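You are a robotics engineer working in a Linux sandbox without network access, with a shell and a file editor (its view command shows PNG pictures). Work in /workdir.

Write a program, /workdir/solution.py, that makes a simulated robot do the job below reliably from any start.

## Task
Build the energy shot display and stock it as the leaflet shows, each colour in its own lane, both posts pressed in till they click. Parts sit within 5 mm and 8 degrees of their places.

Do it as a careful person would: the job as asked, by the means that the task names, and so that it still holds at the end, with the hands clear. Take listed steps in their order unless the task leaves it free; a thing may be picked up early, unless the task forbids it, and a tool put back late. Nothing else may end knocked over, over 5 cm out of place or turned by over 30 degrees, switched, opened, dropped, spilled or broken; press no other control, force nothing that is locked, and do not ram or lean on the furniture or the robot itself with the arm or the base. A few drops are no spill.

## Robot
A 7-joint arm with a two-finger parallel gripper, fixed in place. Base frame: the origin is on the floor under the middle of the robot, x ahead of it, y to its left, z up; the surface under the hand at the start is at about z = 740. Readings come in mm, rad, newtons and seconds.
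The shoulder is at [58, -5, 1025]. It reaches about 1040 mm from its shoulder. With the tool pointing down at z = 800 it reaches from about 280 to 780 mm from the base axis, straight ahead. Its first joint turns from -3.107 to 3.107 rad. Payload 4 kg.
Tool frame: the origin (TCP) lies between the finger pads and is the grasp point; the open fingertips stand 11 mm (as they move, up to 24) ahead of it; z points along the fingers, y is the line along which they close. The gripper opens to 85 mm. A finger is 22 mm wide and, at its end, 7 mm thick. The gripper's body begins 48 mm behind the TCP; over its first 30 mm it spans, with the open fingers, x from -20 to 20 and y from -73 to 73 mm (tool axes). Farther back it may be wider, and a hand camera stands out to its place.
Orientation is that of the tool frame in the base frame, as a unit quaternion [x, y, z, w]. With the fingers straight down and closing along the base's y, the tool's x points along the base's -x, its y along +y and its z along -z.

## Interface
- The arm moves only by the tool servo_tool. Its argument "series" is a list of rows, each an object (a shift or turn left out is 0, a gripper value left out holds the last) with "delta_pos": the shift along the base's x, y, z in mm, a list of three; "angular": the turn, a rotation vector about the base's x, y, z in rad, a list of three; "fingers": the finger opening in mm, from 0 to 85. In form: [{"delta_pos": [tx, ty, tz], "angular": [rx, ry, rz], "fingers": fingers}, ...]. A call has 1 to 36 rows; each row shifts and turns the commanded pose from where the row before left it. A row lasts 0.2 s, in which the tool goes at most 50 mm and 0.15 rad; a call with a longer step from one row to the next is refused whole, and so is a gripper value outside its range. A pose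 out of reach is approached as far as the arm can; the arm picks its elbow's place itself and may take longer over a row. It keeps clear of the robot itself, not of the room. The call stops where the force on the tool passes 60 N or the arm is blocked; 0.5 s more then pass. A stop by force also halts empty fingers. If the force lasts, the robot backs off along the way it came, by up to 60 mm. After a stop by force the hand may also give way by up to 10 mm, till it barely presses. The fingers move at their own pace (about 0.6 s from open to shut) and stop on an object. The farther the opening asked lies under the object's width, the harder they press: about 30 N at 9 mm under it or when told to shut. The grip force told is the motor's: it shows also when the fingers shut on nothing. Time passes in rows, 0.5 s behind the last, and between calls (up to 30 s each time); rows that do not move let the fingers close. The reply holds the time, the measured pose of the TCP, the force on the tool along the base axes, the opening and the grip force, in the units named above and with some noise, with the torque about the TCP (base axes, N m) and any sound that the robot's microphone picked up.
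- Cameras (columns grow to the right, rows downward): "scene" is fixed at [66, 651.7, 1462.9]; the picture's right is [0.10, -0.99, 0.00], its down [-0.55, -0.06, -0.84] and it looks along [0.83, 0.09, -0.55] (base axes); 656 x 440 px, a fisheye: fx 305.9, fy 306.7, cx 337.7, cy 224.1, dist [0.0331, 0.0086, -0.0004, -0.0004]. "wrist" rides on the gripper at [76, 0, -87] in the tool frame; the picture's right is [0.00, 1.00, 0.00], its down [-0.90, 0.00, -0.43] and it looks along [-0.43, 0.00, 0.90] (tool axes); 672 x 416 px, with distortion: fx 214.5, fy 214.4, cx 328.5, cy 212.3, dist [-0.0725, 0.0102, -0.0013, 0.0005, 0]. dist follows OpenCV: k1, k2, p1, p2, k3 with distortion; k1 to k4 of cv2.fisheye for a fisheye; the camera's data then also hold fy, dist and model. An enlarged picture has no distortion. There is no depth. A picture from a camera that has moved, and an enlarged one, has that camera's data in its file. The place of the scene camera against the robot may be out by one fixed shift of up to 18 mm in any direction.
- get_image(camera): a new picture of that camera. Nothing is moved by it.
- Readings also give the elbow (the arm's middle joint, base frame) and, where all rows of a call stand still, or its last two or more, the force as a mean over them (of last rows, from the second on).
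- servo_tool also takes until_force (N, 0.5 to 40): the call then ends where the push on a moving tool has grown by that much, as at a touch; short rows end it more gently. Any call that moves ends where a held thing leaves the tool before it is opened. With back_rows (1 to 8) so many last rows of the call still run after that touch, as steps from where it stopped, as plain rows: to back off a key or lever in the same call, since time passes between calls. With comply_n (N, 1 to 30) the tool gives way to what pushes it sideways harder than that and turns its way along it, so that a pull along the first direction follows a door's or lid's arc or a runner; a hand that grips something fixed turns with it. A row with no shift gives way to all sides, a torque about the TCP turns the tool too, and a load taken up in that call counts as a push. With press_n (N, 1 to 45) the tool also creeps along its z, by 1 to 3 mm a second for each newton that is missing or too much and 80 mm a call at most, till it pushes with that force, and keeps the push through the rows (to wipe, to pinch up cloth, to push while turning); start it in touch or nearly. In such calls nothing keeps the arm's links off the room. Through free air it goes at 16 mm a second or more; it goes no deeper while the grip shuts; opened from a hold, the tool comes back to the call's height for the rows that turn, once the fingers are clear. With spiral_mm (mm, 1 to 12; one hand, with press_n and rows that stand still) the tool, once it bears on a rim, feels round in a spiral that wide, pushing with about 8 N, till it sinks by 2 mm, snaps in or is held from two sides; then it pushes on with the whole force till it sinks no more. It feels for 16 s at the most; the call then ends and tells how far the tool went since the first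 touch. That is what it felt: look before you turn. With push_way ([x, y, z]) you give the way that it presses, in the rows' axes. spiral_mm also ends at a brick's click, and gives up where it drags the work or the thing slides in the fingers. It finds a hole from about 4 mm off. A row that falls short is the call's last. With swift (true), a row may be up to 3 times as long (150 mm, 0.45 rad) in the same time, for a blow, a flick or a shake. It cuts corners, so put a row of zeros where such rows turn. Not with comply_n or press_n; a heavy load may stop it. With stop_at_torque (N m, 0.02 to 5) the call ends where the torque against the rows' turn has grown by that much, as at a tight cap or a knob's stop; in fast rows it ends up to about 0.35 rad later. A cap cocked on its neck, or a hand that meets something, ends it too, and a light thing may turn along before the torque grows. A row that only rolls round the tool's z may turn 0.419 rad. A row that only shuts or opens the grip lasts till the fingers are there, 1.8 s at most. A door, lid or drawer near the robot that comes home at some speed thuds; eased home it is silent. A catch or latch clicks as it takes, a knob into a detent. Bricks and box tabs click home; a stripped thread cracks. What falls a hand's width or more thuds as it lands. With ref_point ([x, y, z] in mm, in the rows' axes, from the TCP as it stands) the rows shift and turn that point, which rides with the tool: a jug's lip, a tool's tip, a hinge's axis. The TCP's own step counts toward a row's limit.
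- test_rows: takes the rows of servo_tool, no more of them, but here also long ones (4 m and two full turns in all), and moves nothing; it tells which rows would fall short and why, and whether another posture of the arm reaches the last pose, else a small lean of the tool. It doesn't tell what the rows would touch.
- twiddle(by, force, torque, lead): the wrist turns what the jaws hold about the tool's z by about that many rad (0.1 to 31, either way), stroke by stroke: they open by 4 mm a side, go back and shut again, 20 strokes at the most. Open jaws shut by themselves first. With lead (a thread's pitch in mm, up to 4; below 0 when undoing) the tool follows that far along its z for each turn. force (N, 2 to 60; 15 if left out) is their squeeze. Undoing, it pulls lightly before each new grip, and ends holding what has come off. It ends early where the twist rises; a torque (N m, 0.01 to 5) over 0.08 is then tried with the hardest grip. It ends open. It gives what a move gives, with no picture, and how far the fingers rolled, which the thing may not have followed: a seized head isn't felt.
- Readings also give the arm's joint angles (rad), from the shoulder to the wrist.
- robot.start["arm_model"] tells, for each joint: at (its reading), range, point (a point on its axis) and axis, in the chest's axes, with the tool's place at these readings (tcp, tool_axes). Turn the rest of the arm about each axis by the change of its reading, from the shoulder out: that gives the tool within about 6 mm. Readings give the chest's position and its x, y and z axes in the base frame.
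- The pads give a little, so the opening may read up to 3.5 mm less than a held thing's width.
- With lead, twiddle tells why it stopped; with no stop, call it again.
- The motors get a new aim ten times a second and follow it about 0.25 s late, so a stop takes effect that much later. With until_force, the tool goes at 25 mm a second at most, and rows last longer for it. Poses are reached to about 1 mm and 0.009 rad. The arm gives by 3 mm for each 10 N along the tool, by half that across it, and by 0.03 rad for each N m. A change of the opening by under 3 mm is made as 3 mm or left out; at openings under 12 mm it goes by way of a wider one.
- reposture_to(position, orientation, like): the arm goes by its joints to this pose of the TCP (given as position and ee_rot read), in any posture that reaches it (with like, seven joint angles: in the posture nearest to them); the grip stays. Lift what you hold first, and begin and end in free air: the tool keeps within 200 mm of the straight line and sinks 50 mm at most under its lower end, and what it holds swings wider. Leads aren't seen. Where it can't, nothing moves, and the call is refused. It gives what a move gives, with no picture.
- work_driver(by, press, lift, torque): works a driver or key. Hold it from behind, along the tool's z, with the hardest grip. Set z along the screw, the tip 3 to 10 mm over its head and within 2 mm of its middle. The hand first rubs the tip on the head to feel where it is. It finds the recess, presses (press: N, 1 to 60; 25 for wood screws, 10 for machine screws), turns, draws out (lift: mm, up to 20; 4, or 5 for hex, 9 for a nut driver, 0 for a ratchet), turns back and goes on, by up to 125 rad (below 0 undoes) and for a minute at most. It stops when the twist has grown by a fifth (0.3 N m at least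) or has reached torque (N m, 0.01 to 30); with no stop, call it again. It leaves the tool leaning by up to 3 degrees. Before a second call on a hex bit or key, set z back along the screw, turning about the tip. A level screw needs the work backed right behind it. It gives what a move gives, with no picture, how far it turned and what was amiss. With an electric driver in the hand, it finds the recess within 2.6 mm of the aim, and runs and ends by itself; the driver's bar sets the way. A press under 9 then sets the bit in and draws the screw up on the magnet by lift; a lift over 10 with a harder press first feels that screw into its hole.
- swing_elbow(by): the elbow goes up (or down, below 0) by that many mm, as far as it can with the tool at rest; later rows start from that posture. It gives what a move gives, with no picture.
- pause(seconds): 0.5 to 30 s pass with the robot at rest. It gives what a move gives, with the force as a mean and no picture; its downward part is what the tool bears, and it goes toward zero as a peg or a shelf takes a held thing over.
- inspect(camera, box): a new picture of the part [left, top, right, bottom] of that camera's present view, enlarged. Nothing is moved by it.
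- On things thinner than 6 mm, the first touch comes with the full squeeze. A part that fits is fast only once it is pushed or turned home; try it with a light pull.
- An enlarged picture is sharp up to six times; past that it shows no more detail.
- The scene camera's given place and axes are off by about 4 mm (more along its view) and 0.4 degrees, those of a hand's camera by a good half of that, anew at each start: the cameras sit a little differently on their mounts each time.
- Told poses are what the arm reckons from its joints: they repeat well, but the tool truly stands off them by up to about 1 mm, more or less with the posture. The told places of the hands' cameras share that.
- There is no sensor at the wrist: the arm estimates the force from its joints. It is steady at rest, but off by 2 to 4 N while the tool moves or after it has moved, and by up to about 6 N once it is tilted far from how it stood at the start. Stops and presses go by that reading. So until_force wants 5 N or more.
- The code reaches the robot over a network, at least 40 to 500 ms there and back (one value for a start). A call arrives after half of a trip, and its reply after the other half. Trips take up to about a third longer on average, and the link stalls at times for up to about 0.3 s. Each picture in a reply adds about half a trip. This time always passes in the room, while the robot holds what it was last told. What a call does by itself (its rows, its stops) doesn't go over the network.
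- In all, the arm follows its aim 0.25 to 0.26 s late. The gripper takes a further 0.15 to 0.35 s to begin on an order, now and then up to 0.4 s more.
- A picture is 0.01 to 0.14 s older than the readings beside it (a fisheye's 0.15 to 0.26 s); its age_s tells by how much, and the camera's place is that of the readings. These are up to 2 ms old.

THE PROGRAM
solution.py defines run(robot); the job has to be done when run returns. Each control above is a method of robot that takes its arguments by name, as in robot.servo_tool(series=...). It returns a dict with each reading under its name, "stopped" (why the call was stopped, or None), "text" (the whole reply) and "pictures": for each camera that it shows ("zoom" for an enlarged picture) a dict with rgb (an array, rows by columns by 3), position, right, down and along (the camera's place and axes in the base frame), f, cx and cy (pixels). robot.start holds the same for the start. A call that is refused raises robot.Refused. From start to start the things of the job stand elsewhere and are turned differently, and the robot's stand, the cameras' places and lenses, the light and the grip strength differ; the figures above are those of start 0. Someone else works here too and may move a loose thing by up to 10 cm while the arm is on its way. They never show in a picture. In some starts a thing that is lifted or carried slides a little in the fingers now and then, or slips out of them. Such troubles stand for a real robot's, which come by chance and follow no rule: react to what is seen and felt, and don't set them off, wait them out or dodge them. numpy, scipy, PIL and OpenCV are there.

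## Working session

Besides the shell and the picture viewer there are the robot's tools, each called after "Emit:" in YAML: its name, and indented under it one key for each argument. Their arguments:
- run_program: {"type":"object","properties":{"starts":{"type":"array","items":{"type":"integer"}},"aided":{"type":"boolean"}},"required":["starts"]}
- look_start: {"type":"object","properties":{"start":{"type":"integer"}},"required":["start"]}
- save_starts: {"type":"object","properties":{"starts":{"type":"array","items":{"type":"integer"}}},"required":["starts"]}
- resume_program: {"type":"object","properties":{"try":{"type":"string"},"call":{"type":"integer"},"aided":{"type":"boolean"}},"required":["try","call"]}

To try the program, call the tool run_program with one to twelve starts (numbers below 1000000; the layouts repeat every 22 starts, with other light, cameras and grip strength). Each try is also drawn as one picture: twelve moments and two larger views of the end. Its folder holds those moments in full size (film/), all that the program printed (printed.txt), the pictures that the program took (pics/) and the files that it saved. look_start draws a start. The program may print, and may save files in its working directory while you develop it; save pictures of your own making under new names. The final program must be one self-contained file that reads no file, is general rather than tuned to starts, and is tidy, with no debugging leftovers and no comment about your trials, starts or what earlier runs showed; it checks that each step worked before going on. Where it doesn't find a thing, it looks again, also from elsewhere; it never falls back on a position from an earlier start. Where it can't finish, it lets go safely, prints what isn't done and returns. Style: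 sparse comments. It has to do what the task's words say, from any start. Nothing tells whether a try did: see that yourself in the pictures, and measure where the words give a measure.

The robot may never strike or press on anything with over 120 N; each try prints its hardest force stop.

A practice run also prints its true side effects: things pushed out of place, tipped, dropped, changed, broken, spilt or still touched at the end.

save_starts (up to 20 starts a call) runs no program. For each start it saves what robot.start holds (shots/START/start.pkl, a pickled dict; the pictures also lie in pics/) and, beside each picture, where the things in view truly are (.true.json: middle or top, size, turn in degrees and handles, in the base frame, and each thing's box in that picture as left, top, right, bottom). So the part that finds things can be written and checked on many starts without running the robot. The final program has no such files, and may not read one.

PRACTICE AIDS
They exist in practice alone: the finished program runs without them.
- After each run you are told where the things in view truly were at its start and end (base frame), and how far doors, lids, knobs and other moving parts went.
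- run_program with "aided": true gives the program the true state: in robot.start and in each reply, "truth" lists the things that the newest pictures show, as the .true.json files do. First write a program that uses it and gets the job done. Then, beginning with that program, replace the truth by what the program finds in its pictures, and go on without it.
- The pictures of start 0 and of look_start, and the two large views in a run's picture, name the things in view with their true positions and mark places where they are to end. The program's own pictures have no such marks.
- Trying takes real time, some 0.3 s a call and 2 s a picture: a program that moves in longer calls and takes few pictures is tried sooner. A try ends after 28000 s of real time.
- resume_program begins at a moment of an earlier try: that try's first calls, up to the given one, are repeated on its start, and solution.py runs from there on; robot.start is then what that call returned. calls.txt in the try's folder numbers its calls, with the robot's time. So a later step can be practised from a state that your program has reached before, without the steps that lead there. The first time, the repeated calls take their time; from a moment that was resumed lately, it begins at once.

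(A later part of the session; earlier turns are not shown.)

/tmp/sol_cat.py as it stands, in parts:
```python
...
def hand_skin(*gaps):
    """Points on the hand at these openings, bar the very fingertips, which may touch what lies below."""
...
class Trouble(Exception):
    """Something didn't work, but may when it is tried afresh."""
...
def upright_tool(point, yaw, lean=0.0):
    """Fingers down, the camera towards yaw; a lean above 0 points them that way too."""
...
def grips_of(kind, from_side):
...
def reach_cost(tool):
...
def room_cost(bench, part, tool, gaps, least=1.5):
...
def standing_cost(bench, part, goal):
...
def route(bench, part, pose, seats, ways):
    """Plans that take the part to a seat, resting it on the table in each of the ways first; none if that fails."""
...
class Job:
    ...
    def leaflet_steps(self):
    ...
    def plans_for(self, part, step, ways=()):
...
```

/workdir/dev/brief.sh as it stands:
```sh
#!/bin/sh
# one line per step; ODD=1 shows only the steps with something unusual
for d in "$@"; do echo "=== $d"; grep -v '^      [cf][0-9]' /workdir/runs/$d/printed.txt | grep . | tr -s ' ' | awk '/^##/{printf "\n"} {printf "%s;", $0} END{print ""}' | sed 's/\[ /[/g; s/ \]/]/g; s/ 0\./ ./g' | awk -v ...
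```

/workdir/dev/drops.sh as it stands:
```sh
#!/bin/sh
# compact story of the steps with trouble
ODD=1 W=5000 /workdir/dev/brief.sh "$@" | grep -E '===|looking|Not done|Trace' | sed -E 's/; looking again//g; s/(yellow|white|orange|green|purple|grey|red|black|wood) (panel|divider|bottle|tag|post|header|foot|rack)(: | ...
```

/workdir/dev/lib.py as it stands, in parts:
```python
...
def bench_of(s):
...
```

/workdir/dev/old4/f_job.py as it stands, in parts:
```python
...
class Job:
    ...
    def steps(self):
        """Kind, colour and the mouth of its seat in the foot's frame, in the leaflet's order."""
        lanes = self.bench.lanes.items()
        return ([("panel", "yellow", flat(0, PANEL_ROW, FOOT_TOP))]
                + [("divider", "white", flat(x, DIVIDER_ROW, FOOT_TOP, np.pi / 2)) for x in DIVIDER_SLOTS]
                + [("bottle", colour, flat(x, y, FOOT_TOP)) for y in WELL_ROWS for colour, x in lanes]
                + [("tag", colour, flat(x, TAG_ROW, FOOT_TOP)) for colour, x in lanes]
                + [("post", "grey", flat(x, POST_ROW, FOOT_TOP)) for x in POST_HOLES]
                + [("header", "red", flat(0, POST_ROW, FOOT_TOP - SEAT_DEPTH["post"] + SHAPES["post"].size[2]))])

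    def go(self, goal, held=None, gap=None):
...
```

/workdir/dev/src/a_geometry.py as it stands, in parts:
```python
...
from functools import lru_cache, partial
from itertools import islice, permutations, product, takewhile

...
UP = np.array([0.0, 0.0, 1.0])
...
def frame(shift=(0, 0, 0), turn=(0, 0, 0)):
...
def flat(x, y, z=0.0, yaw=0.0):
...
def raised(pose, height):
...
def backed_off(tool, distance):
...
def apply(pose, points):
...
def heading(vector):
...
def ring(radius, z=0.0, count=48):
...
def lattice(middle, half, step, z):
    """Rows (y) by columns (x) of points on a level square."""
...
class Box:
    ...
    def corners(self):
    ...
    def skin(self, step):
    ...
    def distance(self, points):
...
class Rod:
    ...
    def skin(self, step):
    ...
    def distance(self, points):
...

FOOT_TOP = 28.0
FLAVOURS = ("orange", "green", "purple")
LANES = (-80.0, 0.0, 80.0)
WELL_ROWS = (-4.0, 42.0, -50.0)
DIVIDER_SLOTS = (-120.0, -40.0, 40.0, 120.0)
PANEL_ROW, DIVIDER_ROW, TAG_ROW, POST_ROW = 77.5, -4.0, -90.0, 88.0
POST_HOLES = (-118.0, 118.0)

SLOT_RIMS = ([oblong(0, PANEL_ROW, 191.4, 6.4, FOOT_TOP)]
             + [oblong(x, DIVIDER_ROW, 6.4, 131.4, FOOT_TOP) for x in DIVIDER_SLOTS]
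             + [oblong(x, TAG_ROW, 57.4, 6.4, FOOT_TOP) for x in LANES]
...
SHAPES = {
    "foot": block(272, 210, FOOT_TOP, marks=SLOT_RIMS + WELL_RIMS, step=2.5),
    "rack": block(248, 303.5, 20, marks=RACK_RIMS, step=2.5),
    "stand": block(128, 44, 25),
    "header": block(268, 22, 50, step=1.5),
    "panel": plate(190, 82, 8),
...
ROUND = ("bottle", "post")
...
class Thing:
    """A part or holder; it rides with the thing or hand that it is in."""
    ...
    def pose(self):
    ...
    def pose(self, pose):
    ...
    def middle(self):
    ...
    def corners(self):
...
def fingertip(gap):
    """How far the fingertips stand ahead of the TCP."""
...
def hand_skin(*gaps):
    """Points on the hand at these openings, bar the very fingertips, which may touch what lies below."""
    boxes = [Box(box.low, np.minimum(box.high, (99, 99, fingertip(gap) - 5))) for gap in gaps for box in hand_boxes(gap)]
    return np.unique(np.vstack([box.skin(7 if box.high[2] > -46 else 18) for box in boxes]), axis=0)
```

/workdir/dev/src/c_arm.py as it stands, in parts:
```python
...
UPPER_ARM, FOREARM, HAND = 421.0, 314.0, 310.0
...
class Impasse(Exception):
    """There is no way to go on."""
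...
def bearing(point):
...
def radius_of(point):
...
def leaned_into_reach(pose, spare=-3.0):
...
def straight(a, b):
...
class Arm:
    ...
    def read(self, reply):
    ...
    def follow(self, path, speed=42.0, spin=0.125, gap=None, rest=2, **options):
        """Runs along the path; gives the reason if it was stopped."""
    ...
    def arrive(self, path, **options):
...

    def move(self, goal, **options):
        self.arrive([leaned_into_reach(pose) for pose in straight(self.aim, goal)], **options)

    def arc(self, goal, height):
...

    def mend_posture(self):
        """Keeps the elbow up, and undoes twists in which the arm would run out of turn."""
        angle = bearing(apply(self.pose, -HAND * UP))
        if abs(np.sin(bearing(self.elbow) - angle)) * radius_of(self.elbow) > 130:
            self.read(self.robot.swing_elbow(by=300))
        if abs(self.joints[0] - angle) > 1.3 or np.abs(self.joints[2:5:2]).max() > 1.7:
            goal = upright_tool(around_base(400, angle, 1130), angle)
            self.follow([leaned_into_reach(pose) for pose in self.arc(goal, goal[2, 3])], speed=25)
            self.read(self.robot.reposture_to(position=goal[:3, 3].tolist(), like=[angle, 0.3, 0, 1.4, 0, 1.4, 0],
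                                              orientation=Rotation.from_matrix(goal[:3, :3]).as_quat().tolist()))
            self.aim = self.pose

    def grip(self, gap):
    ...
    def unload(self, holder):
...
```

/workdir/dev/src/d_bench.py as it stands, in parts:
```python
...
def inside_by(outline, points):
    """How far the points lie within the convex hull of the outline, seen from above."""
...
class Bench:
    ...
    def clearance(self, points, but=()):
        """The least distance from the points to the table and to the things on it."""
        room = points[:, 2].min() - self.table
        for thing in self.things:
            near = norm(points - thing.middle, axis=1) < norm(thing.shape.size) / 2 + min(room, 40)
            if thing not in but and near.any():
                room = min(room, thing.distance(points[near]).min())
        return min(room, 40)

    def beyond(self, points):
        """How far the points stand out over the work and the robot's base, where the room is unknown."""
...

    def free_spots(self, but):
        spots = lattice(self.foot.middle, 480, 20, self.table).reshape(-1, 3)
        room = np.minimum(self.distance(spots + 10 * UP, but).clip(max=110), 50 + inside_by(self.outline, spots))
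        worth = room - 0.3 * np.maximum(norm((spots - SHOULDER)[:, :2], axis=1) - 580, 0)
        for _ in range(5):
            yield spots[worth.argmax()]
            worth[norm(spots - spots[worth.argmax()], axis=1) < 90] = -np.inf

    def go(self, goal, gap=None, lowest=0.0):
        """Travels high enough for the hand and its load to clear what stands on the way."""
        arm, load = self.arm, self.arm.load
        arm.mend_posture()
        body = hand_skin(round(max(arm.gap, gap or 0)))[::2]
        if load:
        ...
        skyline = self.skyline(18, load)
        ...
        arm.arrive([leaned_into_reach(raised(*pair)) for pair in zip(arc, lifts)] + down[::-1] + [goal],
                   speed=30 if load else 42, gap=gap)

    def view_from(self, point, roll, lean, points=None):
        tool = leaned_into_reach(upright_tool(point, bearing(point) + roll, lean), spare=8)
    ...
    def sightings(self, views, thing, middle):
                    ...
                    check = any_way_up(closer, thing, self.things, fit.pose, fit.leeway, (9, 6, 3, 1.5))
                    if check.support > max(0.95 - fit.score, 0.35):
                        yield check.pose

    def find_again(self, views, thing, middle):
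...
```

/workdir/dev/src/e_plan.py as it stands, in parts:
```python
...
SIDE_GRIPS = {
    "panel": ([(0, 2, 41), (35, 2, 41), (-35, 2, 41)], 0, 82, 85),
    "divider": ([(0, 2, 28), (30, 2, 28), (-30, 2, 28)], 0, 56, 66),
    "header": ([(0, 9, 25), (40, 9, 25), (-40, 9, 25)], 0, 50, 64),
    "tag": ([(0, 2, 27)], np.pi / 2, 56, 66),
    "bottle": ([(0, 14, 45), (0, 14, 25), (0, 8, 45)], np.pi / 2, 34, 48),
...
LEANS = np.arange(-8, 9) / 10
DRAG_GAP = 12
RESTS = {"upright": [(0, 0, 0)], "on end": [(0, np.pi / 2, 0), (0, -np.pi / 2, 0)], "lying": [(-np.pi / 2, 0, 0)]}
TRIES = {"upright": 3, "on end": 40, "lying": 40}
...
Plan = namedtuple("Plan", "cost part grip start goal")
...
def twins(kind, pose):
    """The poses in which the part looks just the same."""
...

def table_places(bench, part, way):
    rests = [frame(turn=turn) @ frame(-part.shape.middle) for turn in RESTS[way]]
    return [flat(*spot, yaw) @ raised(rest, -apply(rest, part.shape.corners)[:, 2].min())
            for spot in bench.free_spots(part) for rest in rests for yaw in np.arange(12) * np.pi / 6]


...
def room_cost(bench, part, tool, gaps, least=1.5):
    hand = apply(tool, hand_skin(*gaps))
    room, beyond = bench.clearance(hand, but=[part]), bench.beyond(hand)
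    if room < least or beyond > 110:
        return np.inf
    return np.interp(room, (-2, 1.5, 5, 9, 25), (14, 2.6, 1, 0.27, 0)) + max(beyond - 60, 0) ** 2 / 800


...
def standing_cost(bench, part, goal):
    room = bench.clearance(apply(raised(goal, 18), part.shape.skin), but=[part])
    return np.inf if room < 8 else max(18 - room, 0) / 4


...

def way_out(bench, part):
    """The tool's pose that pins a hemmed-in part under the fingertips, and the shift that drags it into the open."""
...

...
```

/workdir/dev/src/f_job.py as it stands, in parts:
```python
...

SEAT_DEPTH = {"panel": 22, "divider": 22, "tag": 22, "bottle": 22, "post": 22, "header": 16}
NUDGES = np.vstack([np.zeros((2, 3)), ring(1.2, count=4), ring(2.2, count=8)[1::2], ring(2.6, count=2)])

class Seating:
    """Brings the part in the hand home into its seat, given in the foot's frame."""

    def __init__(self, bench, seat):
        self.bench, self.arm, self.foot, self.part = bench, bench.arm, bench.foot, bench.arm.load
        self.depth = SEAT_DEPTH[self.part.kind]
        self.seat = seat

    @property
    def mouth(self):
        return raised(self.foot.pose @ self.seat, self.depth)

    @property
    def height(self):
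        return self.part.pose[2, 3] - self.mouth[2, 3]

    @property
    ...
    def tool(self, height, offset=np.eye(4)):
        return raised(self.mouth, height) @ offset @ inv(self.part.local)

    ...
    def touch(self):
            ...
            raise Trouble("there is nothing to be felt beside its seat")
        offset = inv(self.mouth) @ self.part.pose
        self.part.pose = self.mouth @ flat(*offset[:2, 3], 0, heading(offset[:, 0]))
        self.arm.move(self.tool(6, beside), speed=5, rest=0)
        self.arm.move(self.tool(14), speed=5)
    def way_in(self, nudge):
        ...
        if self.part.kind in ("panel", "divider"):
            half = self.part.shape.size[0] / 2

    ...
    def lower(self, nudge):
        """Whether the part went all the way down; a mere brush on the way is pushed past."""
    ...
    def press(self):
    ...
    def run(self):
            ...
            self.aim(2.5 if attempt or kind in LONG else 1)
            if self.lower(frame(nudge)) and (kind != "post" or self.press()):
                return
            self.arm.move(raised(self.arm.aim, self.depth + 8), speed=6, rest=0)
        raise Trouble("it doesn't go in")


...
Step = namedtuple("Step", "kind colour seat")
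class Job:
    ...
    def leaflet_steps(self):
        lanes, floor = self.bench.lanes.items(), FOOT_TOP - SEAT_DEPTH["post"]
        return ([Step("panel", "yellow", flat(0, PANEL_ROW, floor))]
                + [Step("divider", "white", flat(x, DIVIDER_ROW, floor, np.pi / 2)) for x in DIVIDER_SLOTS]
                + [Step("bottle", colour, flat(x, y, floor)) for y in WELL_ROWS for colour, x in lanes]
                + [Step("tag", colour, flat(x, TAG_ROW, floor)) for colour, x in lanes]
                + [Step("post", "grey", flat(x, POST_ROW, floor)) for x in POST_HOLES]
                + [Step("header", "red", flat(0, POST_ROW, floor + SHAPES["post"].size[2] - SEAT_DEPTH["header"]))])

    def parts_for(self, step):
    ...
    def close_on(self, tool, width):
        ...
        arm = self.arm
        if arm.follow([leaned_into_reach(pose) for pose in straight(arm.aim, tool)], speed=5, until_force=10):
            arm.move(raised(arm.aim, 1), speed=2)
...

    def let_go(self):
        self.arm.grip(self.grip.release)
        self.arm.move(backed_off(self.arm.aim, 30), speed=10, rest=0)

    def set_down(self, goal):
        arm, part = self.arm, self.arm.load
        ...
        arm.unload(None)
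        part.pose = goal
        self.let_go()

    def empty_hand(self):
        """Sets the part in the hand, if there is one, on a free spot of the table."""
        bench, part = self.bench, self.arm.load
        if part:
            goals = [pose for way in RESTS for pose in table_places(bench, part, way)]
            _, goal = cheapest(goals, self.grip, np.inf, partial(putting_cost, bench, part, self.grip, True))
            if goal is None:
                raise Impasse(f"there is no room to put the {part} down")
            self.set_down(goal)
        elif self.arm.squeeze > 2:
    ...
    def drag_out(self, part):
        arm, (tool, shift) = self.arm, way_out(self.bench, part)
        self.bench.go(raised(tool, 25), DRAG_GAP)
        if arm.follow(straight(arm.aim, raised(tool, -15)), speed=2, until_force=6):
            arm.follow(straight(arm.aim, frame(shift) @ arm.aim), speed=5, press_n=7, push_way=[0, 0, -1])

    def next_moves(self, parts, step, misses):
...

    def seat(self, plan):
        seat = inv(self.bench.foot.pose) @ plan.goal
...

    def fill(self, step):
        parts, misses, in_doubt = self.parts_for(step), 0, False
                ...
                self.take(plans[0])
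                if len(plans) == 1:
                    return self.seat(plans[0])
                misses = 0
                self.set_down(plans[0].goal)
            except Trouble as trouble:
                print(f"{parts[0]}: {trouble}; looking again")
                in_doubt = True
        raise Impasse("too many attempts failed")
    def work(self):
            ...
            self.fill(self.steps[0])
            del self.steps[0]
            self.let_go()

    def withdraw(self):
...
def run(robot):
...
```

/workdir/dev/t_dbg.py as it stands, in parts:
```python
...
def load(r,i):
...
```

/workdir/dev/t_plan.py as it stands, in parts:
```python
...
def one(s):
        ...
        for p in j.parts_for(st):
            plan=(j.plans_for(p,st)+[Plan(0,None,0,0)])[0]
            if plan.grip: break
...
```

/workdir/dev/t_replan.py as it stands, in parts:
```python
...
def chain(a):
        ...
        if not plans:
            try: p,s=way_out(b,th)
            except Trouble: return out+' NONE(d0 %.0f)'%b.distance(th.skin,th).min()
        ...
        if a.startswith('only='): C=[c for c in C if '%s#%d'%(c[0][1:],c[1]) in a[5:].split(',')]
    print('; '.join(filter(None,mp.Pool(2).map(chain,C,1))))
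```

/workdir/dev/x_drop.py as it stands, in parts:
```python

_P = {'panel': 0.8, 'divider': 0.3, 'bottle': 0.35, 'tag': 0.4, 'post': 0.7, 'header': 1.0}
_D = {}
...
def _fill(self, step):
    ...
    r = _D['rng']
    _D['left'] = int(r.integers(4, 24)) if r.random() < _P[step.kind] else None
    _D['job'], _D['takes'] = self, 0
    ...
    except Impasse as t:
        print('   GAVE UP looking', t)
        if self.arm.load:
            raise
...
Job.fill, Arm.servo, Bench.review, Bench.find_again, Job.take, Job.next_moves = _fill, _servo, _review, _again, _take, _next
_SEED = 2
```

```bash
cd /workdir/dev && python3 - <<'E'
def sub(f,a,b,n=1):
    s=open('src/'+f).read(); assert s.count(a)>=1,(f,a); open('src/'+f,'w').write(s.replace(a,b) if n==0 else s.replace(a,b,n))
# hand skin
sub('a_geometry.py','box.skin(7 if box.high[2] > -46 else 18)','box.skin(7 if box.high[2] > -46 else 10)')
sub('a_geometry.py','''POST_HOLES = (-118.0, 118.0)
''','''POST_HOLES = (-118.0, 118.0)
PANEL_SEAT = flat(0, PANEL_ROW, SEAT_FLOOR)
DIVIDER_SEATS = [flat(x, DIVIDER_ROW, SEAT_FLOOR, np.pi / 2) for x in DIVIDER_SLOTS]
''')
sub('a_geometry.py','FOOT_TOP = 28.0\n','FOOT_TOP, SEAT_FLOOR, PIN_LENGTH = 28.0, 6.0, 16.0\n')
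# elbow
sub('c_arm.py','''    def mend_posture(self):
        """Keeps the elbow up, and undoes twists in which the arm would run out of turn."""
        angle = bearing(apply(self.pose, -HAND * UP))
        if abs(np.sin(bearing(self.elbow) - angle)) * radius_of(self.elbow) > 130:
            self.read(self.robot.swing_elbow(by=300))
        if abs''','''    def keep_elbow_up(self):
        if abs(np.sin(bearing(self.elbow) - bearing(self.wrist))) * radius_of(self.elbow) > 130:
            self.read(self.robot.swing_elbow(by=300))

    def mend_posture(self):
        """Undoes twists in which the arm would run out of turn."""
        self.keep_elbow_up()
        angle = bearing(self.wrist)
        if abs''')
sub('c_arm.py','''    @property
    def gripping(self):''','''    @property
    def wrist(self):
        return apply(self.pose, -HAND * UP)

    @property
    def gripping(self):''')
sub('d_bench.py','''                   speed=30 if load else 42, gap=gap)
''','''                   speed=30 if load else 42, gap=gap)
        arm.keep_elbow_up()
''')
sub('d_bench.py','''        """The least distance from the points to the table and to the things on it."""
        room = points[:, 2].min() - self.table
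        for thing in self.things:
            near = norm(points - thing.middle, axis=1) < norm(thing.shape.size) / 2 + min(room, 40)
            if thing not in but and near.any():
                room = min(room, thing.distance(points[near]).min())
        return min(room, 40)
''','''        """The least distance from the points to the things, as far as it matters."""
        room = 40.0
        for thing in self.things:
            near = norm(points - thing.middle, axis=1) < norm(thing.shape.size) / 2 + room
            if thing not in but and near.any():
                room = min(room, thing.distance(points[near]).min())
        return room
''')
sub('d_bench.py','50 + inside_by(self.outline, spots))','inside_by(self.outline, spots))')
sub('d_bench.py','''                    if check.support > max(0.95 - fit.score, 0.35):
                        yield check.pose
''','''                    seen.pose = check.pose
                    possible = seen.corners[:, 2].min() > self.table - 5 and self.distance(seen.middle[None], thing) > -2
                    if possible and check.support > max(0.95 - fit.score, 0.35):
                        yield check.pose
''')
sub('e_plan.py','''def table_places(bench, part, way):
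    rests = [frame(turn=turn) @ frame(-part.shape.middle) for turn in RESTS[way]]
    return [flat(*spot, yaw) @ raised(rest, -apply(rest, part.shape.corners)[:, 2].min())
            for spot in bench.free_spots(part) for rest in rests for yaw in np.arange(12) * np.pi / 6]
''','''def resting_places(bench, part, way):
    """Poses on free spots of the table; on end, the panel stands only in a slot."""
    rests = [frame(turn=turn) @ frame(-part.shape.middle) for turn in RESTS[way]]
    if (part.kind, way) == ("panel", "on end"):
        spots = [spot for seat in (PANEL_SEAT, *DIVIDER_SEATS) for spot in twins("panel", bench.foot.pose @ seat)]
    else:
        spots = [flat(*spot, yaw) for spot in bench.free_spots(part) for yaw in np.arange(12) * np.pi / 6]
    return [spot @ raised(rest, -apply(rest, part.shape.corners)[:, 2].min()) for spot in spots for rest in rests]


def in_foot(bench, part, pose):
    return apply(pose, part.shape.corners)[:, 2].min() > bench.table + SEAT_FLOOR / 2
''')
sub('e_plan.py','table_places','resting_places',0)
sub('e_plan.py','''    room, beyond = bench.clearance(hand, but=[part]), bench.beyond(hand)
    if room < least or beyond > 110:
        return np.inf
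    return np.interp(room, (-2, 1.5, 5, 9, 25), (14, 2.6, 1, 0.27, 0)) + max''','''    rooms, beyond = (bench.clearance(hand, but=[part]), hand[:, 2].min() - bench.table), bench.beyond(hand)
    if min(rooms) < least or beyond > 110:
        return np.inf
    return np.interp(rooms, (-2, 1.5, 5, 9, 25), (14, 2.6, 1, 0.27, 0)).sum() + max''')
sub('e_plan.py','''    room = bench.clearance(apply(raised(goal, 18), part.shape.skin), but=[part])
    return np.inf if room < 8 else''','''    skin = apply(raised(goal, 40 * in_foot(bench, part, goal)), part.shape.skin)
    room = min(bench.clearance(skin, but=[part]), inside_by(bench.outline, skin).min() + 8)
    return np.inf if room < 8 else''')
sub('e_plan.py','DRAG_GAP = 12\n','')
sub('e_plan.py','def way_out(bench, part):','def way_out(bench, part, gap):')
sub('e_plan.py','DRAG_GAP','gap',0)
sub('f_job.py','''        arm, (tool, shift) = self.arm, way_out(self.bench, part)
        self.bench.go(raised(tool, 25), DRAG_GAP)
        if arm.follow(straight(arm.aim, raised(tool, -15)), speed=2, until_force=6):
            arm.follow(straight(arm.aim, frame(shift) @ arm.aim), speed=5, press_n=7, push_way=[0, 0, -1])
''','''        arm, gap = self.arm, 26 if part.kind == "bottle" else 12
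        tool, shift = way_out(self.bench, part, gap)
        self.bench.go(backed_off(tool, 25), gap)
        if arm.follow(straight(arm.aim, backed_off(tool, -20)), speed=2, until_force=6):
            arm.follow(straight(arm.aim, frame(shift) @ arm.aim), speed=5, press_n=7)
''')
sub('f_job.py','''SEAT_DEPTH = {"panel": 22, "divider": 22, "tag": 22, "bottle": 22, "post": 22, "header": 16}
''','')
sub('f_job.py','''    """Brings the part in the hand home into its seat, given in the foot's frame."""

    def __init__(self, bench, seat):
        self.bench, self.arm, self.foot, self.part = bench, bench.arm, bench.foot, bench.arm.load
        self.depth = SEAT_DEPTH[self.part.kind]
        self.seat = seat
''','''    """Brings the part in the hand home to a pose in the foot. The seat is the level frame under it there."""

    def __init__(self, bench, goal):
        self.bench, self.arm, self.foot, self.part = bench, bench.arm, bench.foot, bench.arm.load
        self.depth = PIN_LENGTH if self.part.kind == "header" else FOOT_TOP - SEAT_FLOOR
        home = Thing(self.part.kind, self.part.colour, inv(self.foot.pose) @ goal)
        self.seat = flat(*home.middle[:2], home.corners[:, 2].min(), heading(home.pose[:, 1]) - np.pi / 2)
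        self.rest = inv(self.seat) @ home.pose
''')
sub('f_job.py','''    def height(self):
        return self.part.pose[2, 3] - self.mouth[2, 3]
''','''    def offset(self):
        return inv(self.mouth) @ self.part.pose @ inv(self.rest)

    @property
    def height(self):
        return self.offset[2, 3]
''')
sub('f_job.py','@ offset @ inv(self.part.local)','@ offset @ self.rest @ inv(self.part.local)')
sub('f_job.py','''        offset = inv(self.mouth) @ self.part.pose
        self.part.pose = self.mouth @ flat(*offset[:2, 3], 0, heading(offset[:, 0]))
''','''        self.part.pose = self.mouth @ flat(*self.offset[:2, 3], 0, heading(self.offset[:, 0])) @ self.rest
''')
sub('f_job.py','half = self.part.shape.size[0] / 2','half = np.abs(self.rest[0, :3]) @ self.part.shape.size / 2')
sub('f_job.py','''            if self.lower(frame(nudge)) and (kind != "post" or self.press()):
                return
''','''            if self.lower(frame(nudge)) and (kind != "post" or self.press()):
                self.arm.unload(self.foot)
                self.part.local = self.seat @ self.rest
                return
''')
sub('f_job.py','''        lanes, floor = self.bench.lanes.items(), FOOT_TOP - SEAT_DEPTH["post"]
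        return ([Step("panel", "yellow", flat(0, PANEL_ROW, floor))]
                + [Step("divider", "white", flat(x, DIVIDER_ROW, floor, np.pi / 2)) for x in DIVIDER_SLOTS]
                + [Step("bottle", colour, flat(x, y, floor)) for y in WELL_ROWS for colour, x in lanes]
                + [Step("tag", colour, flat(x, TAG_ROW, floor)) for colour, x in lanes]
                + [Step("post", "grey", flat(x, POST_ROW, floor)) for x in POST_HOLES]
                + [Step("header", "red", flat(0, POST_ROW, floor + SHAPES["post"].size[2] - SEAT_DEPTH["header"]))])
''','''        lanes = self.bench.lanes.items()
        return ([Step("panel", "yellow", PANEL_SEAT)]
                + [Step("divider", "white", seat) for seat in DIVIDER_SEATS]
                + [Step("bottle", colour, flat(x, y, SEAT_FLOOR)) for y in WELL_ROWS for colour, x in lanes]
                + [Step("tag", colour, flat(x, TAG_ROW, SEAT_FLOOR)) for colour, x in lanes]
                + [Step("post", "grey", flat(x, POST_ROW, SEAT_FLOOR)) for x in POST_HOLES]
                + [Step("header", "red", flat(0, POST_ROW, SEAT_FLOOR + SHAPES["post"].size[2] - PIN_LENGTH))])
''')
sub('f_job.py','''            goals = [pose for way in RESTS for pose in table_places(bench, part, way)]''','''            goals = resting_places(bench, part, "upright") + resting_places(bench, part, "lying")''')
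s=open('src/f_job.py').read()
a=s.index('    def seat(self, plan)'); b=s.index('    def fill(')
s=s[:a]+s[b:]
open('src/f_job.py','w').write(s)
sub('f_job.py','''                if len(plans) == 1:
                    return self.seat(plans[0])
                misses = 0
                self.set_down(plans[0].goal)
''','''                misses = 0
                self.put(plans[0].goal)
                if len(plans) == 1:
                    return
''')
sub('f_job.py','''            del self.steps[0]
            self.let_go()
''','''            del self.steps[0]
''')
sub('f_job.py','''    def let_go(self):
        self.arm.grip(self.grip.release)
        self.arm.move(backed_off(self.arm.aim, 30), speed=10, rest=0)

''','')
sub('f_job.py','''        part.pose = goal
        self.let_go()
''','''        part.pose = goal

    def put(self, goal):
        if in_foot(self.bench, self.arm.load, goal):
            Seating(self.bench, goal).run()
        else:
            self.set_down(goal)
        self.arm.grip(self.grip.release)
        self.arm.follow(self.arm.way_to(backed_off(self.arm.aim, 30)), speed=10, rest=0)
''')
sub('f_job.py','''                raise Impasse(f"there is no room to put the {part} down")
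            self.set_down(goal)''','''                raise Impasse(f"there is no room to put the {part} down")
            self.put(goal)''')
sub('f_job.py','''arm.follow([leaned_into_reach(pose) for pose in straight(arm.aim, tool)], speed=5''','''arm.follow(arm.way_to(tool), speed=5''')
sub('c_arm.py','''    def move(self, goal, **options):
        self.arrive([leaned_into_reach(pose) for pose in straight(self.aim, goal)], **options)
''','''    def way_to(self, goal):
        return [leaned_into_reach(pose) for pose in straight(self.aim, goal)]

    def move(self, goal, **options):
        self.arrive(self.way_to(goal), **options)
''')
s=open('t_replan.py').read().replace("way_out(b,th)","way_out(b,th,26 if th.kind=='bottle' else 12)"); open('t_replan.py','w').write(s)
s=open('t_plan.py').read().replace("Plan(0,None,0,0)","Plan(0,None,None,0,0)"); open('t_plan.py','w').write(s)
E
timeout 579 python3 t_replan.py '020'
```

```text
(no output)
```

```bash
cd /workdir/dev && sed -i "s/    print('; '.join(filter(None,mp.Pool(2).map(chain,C,1))))/    for r in mp.Pool(2).imap_unordered(chain,C,1):\n        if r: print(r,end='; ',flush=True)/" t_replan.py && timeout 400 python3 t_replan.py '020'; echo; python3 - <<'E'
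from t_dbg import *
import cProfile,pstats
b,th=load('020:4',8)
print(len(hand_skin(56,66)))
j=Job.__new__(Job); j.bench=b; j.arm=b.arm
cProfile.run("p=j.plans_for(th,j.leaflet_steps()[1],('on end',))",'/tmp/prof')
pstats.Stats('/tmp/prof').sort_stats('cumtime').print_stats(14)
E
```

```text
20:1#0 pan E9 S4(25); 20:1#7 div E10 U4 S0(38); 20:1#8 div E8 U5 S0(66); 20:1#1 pan D45>41 D15>40 D15>41 D15>40 D15>41 D15>40(148); 20:1#10 bot L4 U8 S1(34); 20:1#11 tag NONE(d0 -10); 20:1#12 tag S4(0); 20:1#13 pos U5 S0(3); 20:1#14 pos U6 S0(3); 20:1#9 bot D45>46 L6 U8 S1(70); Traceback (most recent call last):
  File "<stdin>", line 3, in <module>
  File "/workdir/dev/t_dbg.py", line 3, in load
    c,V,b,th,T=case(r,i); th.pose,sc=pickle.load(open('/tmp/pose_%s_%d.pkl'%(r,i),'rb'))
                                                 ~~~~^^^^^^^^^^^^^^^^^^^^^^^^^^^^^^^^^^
FileNotFoundError: [Errno 2] No such file or directory: '/tmp/pose_020:4_8.pkl'
```

```bash
cd /workdir/dev && timeout 500 python3 - <<'E'
from t_dbg import *
import cProfile,pstats
b,th=load('020:1',8)
print(len(hand_skin(56,66)))
j=Job.__new__(Job); j.bench=b; j.arm=b.arm
cProfile.run("p=j.plans_for(th,j.leaflet_steps()[1],('on end',))",'/tmp/prof')
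pstats.Stats('/tmp/prof').sort_stats('cumtime').print_stats('sol_cat',16)
for s in range(22,42):
    b=bench_of(s); p=[t for t in b.things if t.kind=='panel'][0]
    P=resting_places(b,p,'lying'); c=np.array([standing_cost(b,p,g) for g in P]).reshape(5,12)
    print(s,(c<9).sum(1),[int(radius_of(g[:3,3])) for g in P[::12]],end='; ')
E
```

```text
3784
Mon Jan  4 14:07:17 2027    /tmp/prof

         1219462 function calls (1202917 primitive calls) in 2.923 seconds

   Ordered by: cumulative time
   List reduced from 194 to 55 due to restriction <'sol_cat'>
   List reduced from 55 to 16 due to restriction <16>

   ncalls  tottime  percall  cumtime  percall filename:lineno(function)
        1    0.000    0.000    2.923    2.923 /tmp/sol_cat.py:1532(plans_for)
     23/1    0.000    0.000    2.922    2.922 /tmp/sol_cat.py:1354(route)
      142    0.026    0.000    2.720    0.019 /tmp/sol_cat.py:1327(best_plan)
     9743    0.029    0.000    2.657    0.000 /tmp/sol_cat.py:1310(cheapest)
      121    0.000    0.000    2.111    0.017 /tmp/sol_cat.py:1359(<genexpr>)
      483    0.005    0.000    1.912    0.004 /tmp/sol_cat.py:1282(room_cost)
      786    0.328    0.000    1.734    0.002 /tmp/sol_cat.py:1015(clearance)
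      303    0.001    0.000    1.519    0.005 /tmp/sol_cat.py:1305(putting_cost)
     1275    0.002    0.000    0.894    0.001 /tmp/sol_cat.py:1321(taking)
      180    0.000    0.000    0.719    0.004 /tmp/sol_cat.py:1325(<lambda>)
        1    0.000    0.000    0.658    0.658 /tmp/sol_cat.py:1361(<genexpr>)
       23    0.000    0.000    0.658    0.029 /tmp/sol_cat.py:1360(<genexpr>)
      483    0.005    0.000    0.388    0.001 /tmp/sol_cat.py:1024(beyond)
     2725    0.006    0.000    0.385    0.000 /tmp/sol_cat.py:293(distance)
    11528    0.005    0.000    0.381    0.000 /tmp/sol_cat.py:1313(<genexpr>)
      787    0.229    0.000    0.378    0.000 /tmp/sol_cat.py:1000(inside_by)


22 [0 2 2 0 0] [531, 441, 614, 596, 460]; 23 [0 0 0 0 0] [413, 459, 465, 551, 383]; 24 [1 0 0 2 0] [660, 507, 430, 666, 637]; 25 [ 0 10  2  0  0] [539, 669, 549, 423, 511]; 26 [0 0 2 0 0] [582, 497, 684, 380, 333]; 27 [2 4 2 0 2] [512, 589, 525, 396, 677]; 28 [4 0 0 0 0] [500, 467, 591, 338, 605]; 29 [0 1 0 0 0] [495, 672, 633, 407, 667]; 30 [0 0 0 0 0] [475, 539, 518, 646, 690]; 31 [0 0 0 0 0] [663, 546, 437, 397, 575]; 32 [ 0 12  8  8  0] [472, 692, 709, 714, 646]; 33 [0 0 0 0 0] [543, 602, 655, 461, 607]; 34 [0 0 4 0 0] [517, 600, 669, 369, 499]; 35 [1 0 0 0 0] [388, 656, 460, 552, 559]; 36 [0 0 0 0 0] [509, 373, 551, 405, 416]; 37 [0 9 1 0 0] [424, 690, 659, 502, 579]; 38 [0 0 0 0 2] [503, 409, 528, 511, 606]; 39 [0 0 0 0 0] [430, 515, 636, 464, 408]; 40 [6 0 0 0 2] [572, 626, 499, 472, 669]; 41 [0 2 4 2 0] [334, 432, 650, 631, 515]; 
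```

```bash
cd /workdir/dev && python3 - <<'E'
def sub(f,a,b,n=1):
    s=open('src/'+f).read(); assert s.count(a)>=1,(f,a); open('src/'+f,'w').write(s.replace(a,b) if n==0 else s.replace(a,b,n))
sub('a_geometry.py','''    return np.unique(np.vstack([box.skin(7 if box.high[2] > -46 else 10) for box in boxes]), axis=0)''','''    return np.unique(np.vstack([box.skin(7 - box.low[2] / 30) for box in boxes]), axis=0)''')
sub('e_plan.py','''    """Poses on free spots of the table; on end, the panel stands only in a slot."""
    rests = [frame(turn=turn) @ frame(-part.shape.middle) for turn in RESTS[way]]
    if (part.kind, way) == ("panel", "on end"):
        spots = [spot for seat in (PANEL_SEAT, *DIVIDER_SEATS) for spot in twins("panel", bench.foot.pose @ seat)]
    else:
        spots = [flat(*spot, yaw) for spot in bench.free_spots(part) for yaw in np.arange(12) * np.pi / 6]
''','''    """Poses on free spots of the table. The panel lies on the foot, and stands on end only in a slot."""
    rests = [frame(turn=turn) @ frame(-part.shape.middle) for turn in RESTS[way]]
    spots = [apply(bench.foot.pose, FOOT_TOP * UP)] if (part.kind, way) == ("panel", "lying") else bench.free_spots(part)
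    spots = [flat(*spot, yaw) for spot in spots for yaw in np.arange(12) * np.pi / 6]
    if (part.kind, way) == ("panel", "on end"):
        spots = [spot for seat in (PANEL_SEAT, *DIVIDER_SEATS) for spot in twins("panel", bench.foot.pose @ seat)]
''')
sub('e_plan.py','''    return apply(pose, part.shape.corners)[:, 2].min() > bench.table + SEAT_FLOOR / 2''','''    return abs(pose[2, 1]) < 0.5 and apply(pose, part.shape.corners)[:, 2].min() > bench.table + SEAT_FLOOR / 2''')
E
timeout 575 python3 t_replan.py '0[12][580]' only=20:1#0,20:1#1,20:4#0,20:4#2,20:10#0,20:10#1,20:10#2,15:6#0,15:6#3,15:6#4,15:6#5,18:3#1,18:3#2,18:3#3,20:4#8,20:4#9,20:10#4,15:7#3,15:6#8
```

```text
15:6#3 pan D75>7 D30>11 D15>10 D15>11 D15>10 D15>11(19); 15:6#4 pan D30>15(5); 15:6#5 pan E10 S6(9); 15:6#0 pan D120>8 D15>8 D15>8 D15>8 D15>8 D15>8(52); 15:6#8 div L6 E7 S4(32); 18:3#1 pan D15>24 D15>25 D15>25 D15>25 D15>25 D15>25(46); 18:3#2 pan E5 S3(0); 18:3#3 pan E6 S3(0); 20:1#0 pan E9 S4(5); 20:1#1 pan D45>41 D15>40 D15>41 D15>40 D15>41 D15>40(33); 20:10#0 pan D15>-1 D210>13 D45>47 D15>57 D15>68 D15>78(47); 15:7#3 div L6 E10 S6(151); 20:10#2 pan D15>89 D15>99 D15>110 D15>114 D15>100 D15>87(28); 20:10#1 pan D15>0 D15>0 D15>0 D15>0 D15>0 D15>0(43); 20:10#4 div L5 E6 S6(18); 20:4#2 pan D30>4(8); 20:4#0 pan D135>14 D105>39 D15>43 D60>45 D15>46 D15>46(36); 20:4#8 div E8 S6(1); 20:4#9 div E9 S5(1); 
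```

```bash
cd /workdir/dev && python3 - <<'E'
def sub(f,a,b,n=1):
    s=open('src/'+f).read(); assert s.count(a)>=1,(f,a); open('src/'+f,'w').write(s.replace(a,b) if n==0 else s.replace(a,b,n))
sub('e_plan.py','''def in_foot(bench, part, pose):
    return abs(pose[2, 1]) < 0.5 and apply(''','''def on_foot(bench, part, pose):
    return apply(''')
sub('e_plan.py','in_foot','on_foot',0)
sub('f_job.py','if in_foot(self.bench, self.arm.load, goal):','if on_foot(self.bench, self.arm.load, goal) and abs(goal[2, 1]) < 0.5:')
E
timeout 575 python3 t_replan.py '0[12][580]' only=20:1#0,20:1#1,20:4#0,20:4#2,20:10#0,20:10#1,20:10#2,15:6#0,15:6#3,15:6#4,15:6#5,18:3#1,18:3#2,18:3#3
```

```text
15:6#0 pan L5 E9 S6(59); 15:6#3 pan L8 E9 S6(63); 15:6#4 pan L7 E9 S6(64); 18:3#1 pan L7 E6 S3(6); 18:3#2 pan E5 S3(1); 15:6#5 pan L5 E9 S6(69); 18:3#3 pan E6 S3(0); 20:1#0 pan L5 E6 S4(5); 20:1#1 pan L17 E6 S4(14); 20:10#0 pan D15>-1 D210>13 D45>47 D15>57 D15>68 D15>78(230); 20:10#1 pan D15>0 D15>0 D15>0 D15>0 D15>0 D15>0(221); 
```

```bash
cd /workdir/dev && timeout 500 python3 - <<'E'
from t_dbg import *
for s in range(22,42):
    b=bench_of(s); th=[t for t in b.things if t.kind=='panel'][0]
    seats=twins('panel',b.foot.pose@PANEL_SEAT)
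    P=resting_places(b,th,'on end')
    c=[(route(b,th,p,seats,())+[Plan(99,0,0,0,0)])[0].cost for p in P[::4]+P[1::4]]
    g=[g for g in grips_of('panel',False) if abs(g.tool[2,0])>0.45 and abs(g.tool[0,3])<1]
    f=[min((reach_cost(p@x.tool),room_cost(b,th,p@x.tool,(5,16)),b.beyond(apply(p@x.tool,hand_skin(5,16)))) for p in seats) for x in g[:2]]
    print(s,np.int32(c),np.round(f).ravel())
E
```

```text
22 [ 2 99 99 99  4  2 99 99 99 99] [   0.    0. -195.    0.    0. -150.]
23 [ 3 99 99 99  3  2 99 99 99 99] [   0.    0. -274.    0.    0. -256.]
24 [ 2 99 99 99 99  2 99 99 99 99] [   0.    0. -142.    0.    0. -194.]
25 [ 2 99 99 99 99  2 99 99 99 99] [   0.    0. -121.    0.    0. -163.]
26 [ 2 99 99 99 99  2 99 99 99 99] [   0.    0. -197.    0.    0. -160.]
27 [99  3  3  3  3 99  3  3  3  3] [  0.   0. -88.   1.   0. -88.]
28 [99  5  5  5 99 99  5  5  6 99] [   3.    0. -179.    2.    0. -154.]
29 [ 2 99 99 99 99  2 99 99 99 99] [   0.    0. -258.    0.    0. -235.]
30 [ 2 99 99 99 99  2 99 99 99 99] [   0.    0. -175.    0.    0. -133.]
31 [ 2 99 99 99 99  2 99 99 99 99] [   0.    0. -206.    0.    0. -144.]
32 [ 2 99 99 99 99  2 99 99 99 99] [   0.    0. -198.    0.    0. -175.]
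33 [ 2  3  3 99 99  2 99 99 99 99] [   0.    0. -127.    0.    0. -219.]
34 [ 2 99 99 99 99  2 99 99 99 99] [   0.    0. -204.    0.    0. -185.]
35 [99  3  3  3  3 99  4  3  3  3] [   0.    0. -122.    1.    0. -122.]
36 [99  5  5 99 99 99  5  5  5  5] [   1.    0. -265.    0.    0. -238.]
37 [99  3  3  3  3 99  3  3  3  3] [   0.    0. -191.    1.    0. -191.]
38 [99  4 99 99 99 99  5  4  5 99] [   1.    0. -201.    0.    0. -174.]
39 [99  4 99 99 99 99  4  4  4  4] [   1.    0. -197.    0.    0. -170.]
40 [ 2 99 99 99 99  2 99 99 99 99] [   0.    0. -131.    0.    0. -197.]
41 [99  4  4  4  4 99 99 99  4  4] [   0.    0. -131.    1.    0. -131.]
```

```bash
cd /workdir/dev && python3 - <<'E'
def sub(f,a,b,n=1):
    s=open('src/'+f).read(); assert s.count(a)>=1,(f,a); open('src/'+f,'w').write(s.replace(a,b) if n==0 else s.replace(a,b,n))
sub('d_bench.py','''    def free_spots(self, but):
        spots = lattice(self.foot.middle, 480, 20, self.table).reshape(-1, 3)
        room = np.minimum(self.distance(spots + 10 * UP, but).clip(max=110), inside_by(self.outline, spots))
        worth = room - 0.3 * np.maximum(norm((spots - SHOULDER)[:, :2], axis=1) - 580, 0)
''','''    def worth(self, spots, rooms):
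        """How good these spots are for a part: roomy, well on the table and not too far out."""
        too_far = np.maximum(norm((spots - SHOULDER)[:, :2], axis=1) - 580, 0)
        return np.minimum(rooms, inside_by(self.outline, spots)) - 0.3 * too_far

    def free_spots(self):
        spots = lattice(self.foot.middle, 480, 20, self.table).reshape(-1, 3)
        worth = self.worth(spots, self.distance(spots + 10 * UP, self.arm.load).clip(max=110))
''')
sub('e_plan.py','bench.free_spots(part)','bench.free_spots()')
s=open('src/e_plan.py').read()
s=s[:s.index('def way_out')]+'''def way_out(bench, part, gap):
    """The tool's pose that pins a hemmed-in part under the fingertips, and the shift that drags it into the open."""
    def cost(tool):
        return reach_cost(tool) + room_cost(bench, part, tool, (gap,))

    shifts = np.array([ring(length, count=72) for length in range(15, 280, 15)])
    rooms = np.array([[bench.distance(part.skin + shift, part).min() for shift in row] for row in shifts])
    open_way = np.minimum.accumulate(rooms) > -5
    shifts, rooms = shifts[open_way], rooms[open_way].clip(max=45)
    shifts = shifts[np.argsort(norm(shifts, axis=1) / 15 - bench.worth(part.middle + shifts, rooms))]
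    places, across = SIDE_GRIPS[part.kind][:2]
    yaws = across + np.arange(0, 8, 4 if part.kind in ROUND else 1) * np.pi / 4
    pins = [frame((x, -part.shape.size[1] / 2, z), (np.pi / 2, 0, 0)) @ upright_tool((0, 0, 0), yaw, lean)
            for (x, _, z), yaw, lean in product(places, yaws, LEANS[2::3])]
    tools = [backed_off(pose @ pin, fingertip(gap)) for pose, pin in product(twins(part.kind, part.pose), pins)]
    tools = sorted((tool for tool in tools if tool[2, 2] < -0.8), key=lambda tool: cost(tool) + 20 * tool[2, 2])
    for shift, tool in product(shifts[:100], tools[:6]):
        if all(cost(frame(share * shift) @ tool) < np.inf for share in np.linspace(0, 1, 8)):
            return tool, shift
    raise Trouble("no grip gets at it")
'''
open('src/e_plan.py','w').write(s)
sub('a_geometry.py',', takewhile','')
s=open('x_drop.py').read()
s=s.replace("_SEED = 2","_SEED = 3").replace("'panel': 0.8, 'divider': 0.3, 'bottle': 0.35, 'tag': 0.4, 'post': 0.7, 'header': 1.0","'panel': 1.0, 'divider': 0.35, 'bottle': 0.4, 'tag': 0.4, 'post': 0.3, 'header': 0.7").replace("r.integers(4, 24)","r.integers(10, 26)")
s=s.replace("""        print('   GAVE UP looking', t)
        if self.arm.load:""","""        print('   GAVE UP looking', t)
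        if self.arm.load or step.kind == 'post':""")
open('x_drop.py','w').write(s)
E
timeout 300 python3 t_replan.py '0[12][580]' only=15:2#1,15:7#1,15:7#2,18:3#4,15:7#10,20:1#9; timeout 270 python3 t_plan.py | grep -E 'XXX|PULL|[a-z][5-9]\.' ; cd ..; dev/build.sh x_drop.py
```

```text
15:7#1 pan D15>-2(4); 15:7#2 div D210>20(4); 15:7#10 tag D105>27(1); 18:3#4 bot D45>25 L7 L4 U5 S0(66); 15:2#1 div D30>6 D15>8 L20 E6 S7(116); 20:1#9 bot D45>47 L6 U5 S1(64); 34 494  PULL rack [ -3. -22.] p3.4/-5 d.5 d.5 d.5 d.5 b.2 b.2 b.2 b1.4 b1.8/1 b1.8/1 b1.3 b1.3 b2.4/3 t1.3 t1.6 t2.0 p.2 p.2 h.4 15
38 613  PULL foot [-24. -34.] PULL rack [ -1. -22.] p5.1/5 d.6 d.8 d1.6/2 d3.9/4 b.1 b.1 b.3 b1.3 b1.8 b1.9/1 b1.4 b3.1/5 b1.4 t.9 t1.0 t1.1 p.2 p.9/3 h.5/1 29
1866 ../solution.py
```

```bash
cd /workdir && cat > dev/drops2.sh <<'E'
#!/bin/sh
# clean recoveries as one word, the others in full
W=9000 /workdir/dev/drops.sh "$@" | sed -E 's/ RV c[0-9]+ [a-z]+( [a-z]+)?;?/ RV/g; s/ (he|bo|di|ta|po|pa) (1\.00|\.[5-9][0-9])( d[0-9.]+)?;//g; s/\] \[[-0-9. ]*\]/]/g; s/(SET c[0-9]+) \[[^]]*\]/\1/g' | awk -v w=${W:-600} '/===/{print "";print;next} /GAVE|GONE|DRAG|fingers|hand met|doesn|nothing|Not done|Trace|no grip|down.*down.*down|SLIP.*SLIP/{print "";print substr($0,1,w);next} {printf "ok:%s(%d) ",$3,gsub(/PLAN/,"")}' | grep .
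E
chmod +x dev/drops2.sh
```

```text
(no output)
```

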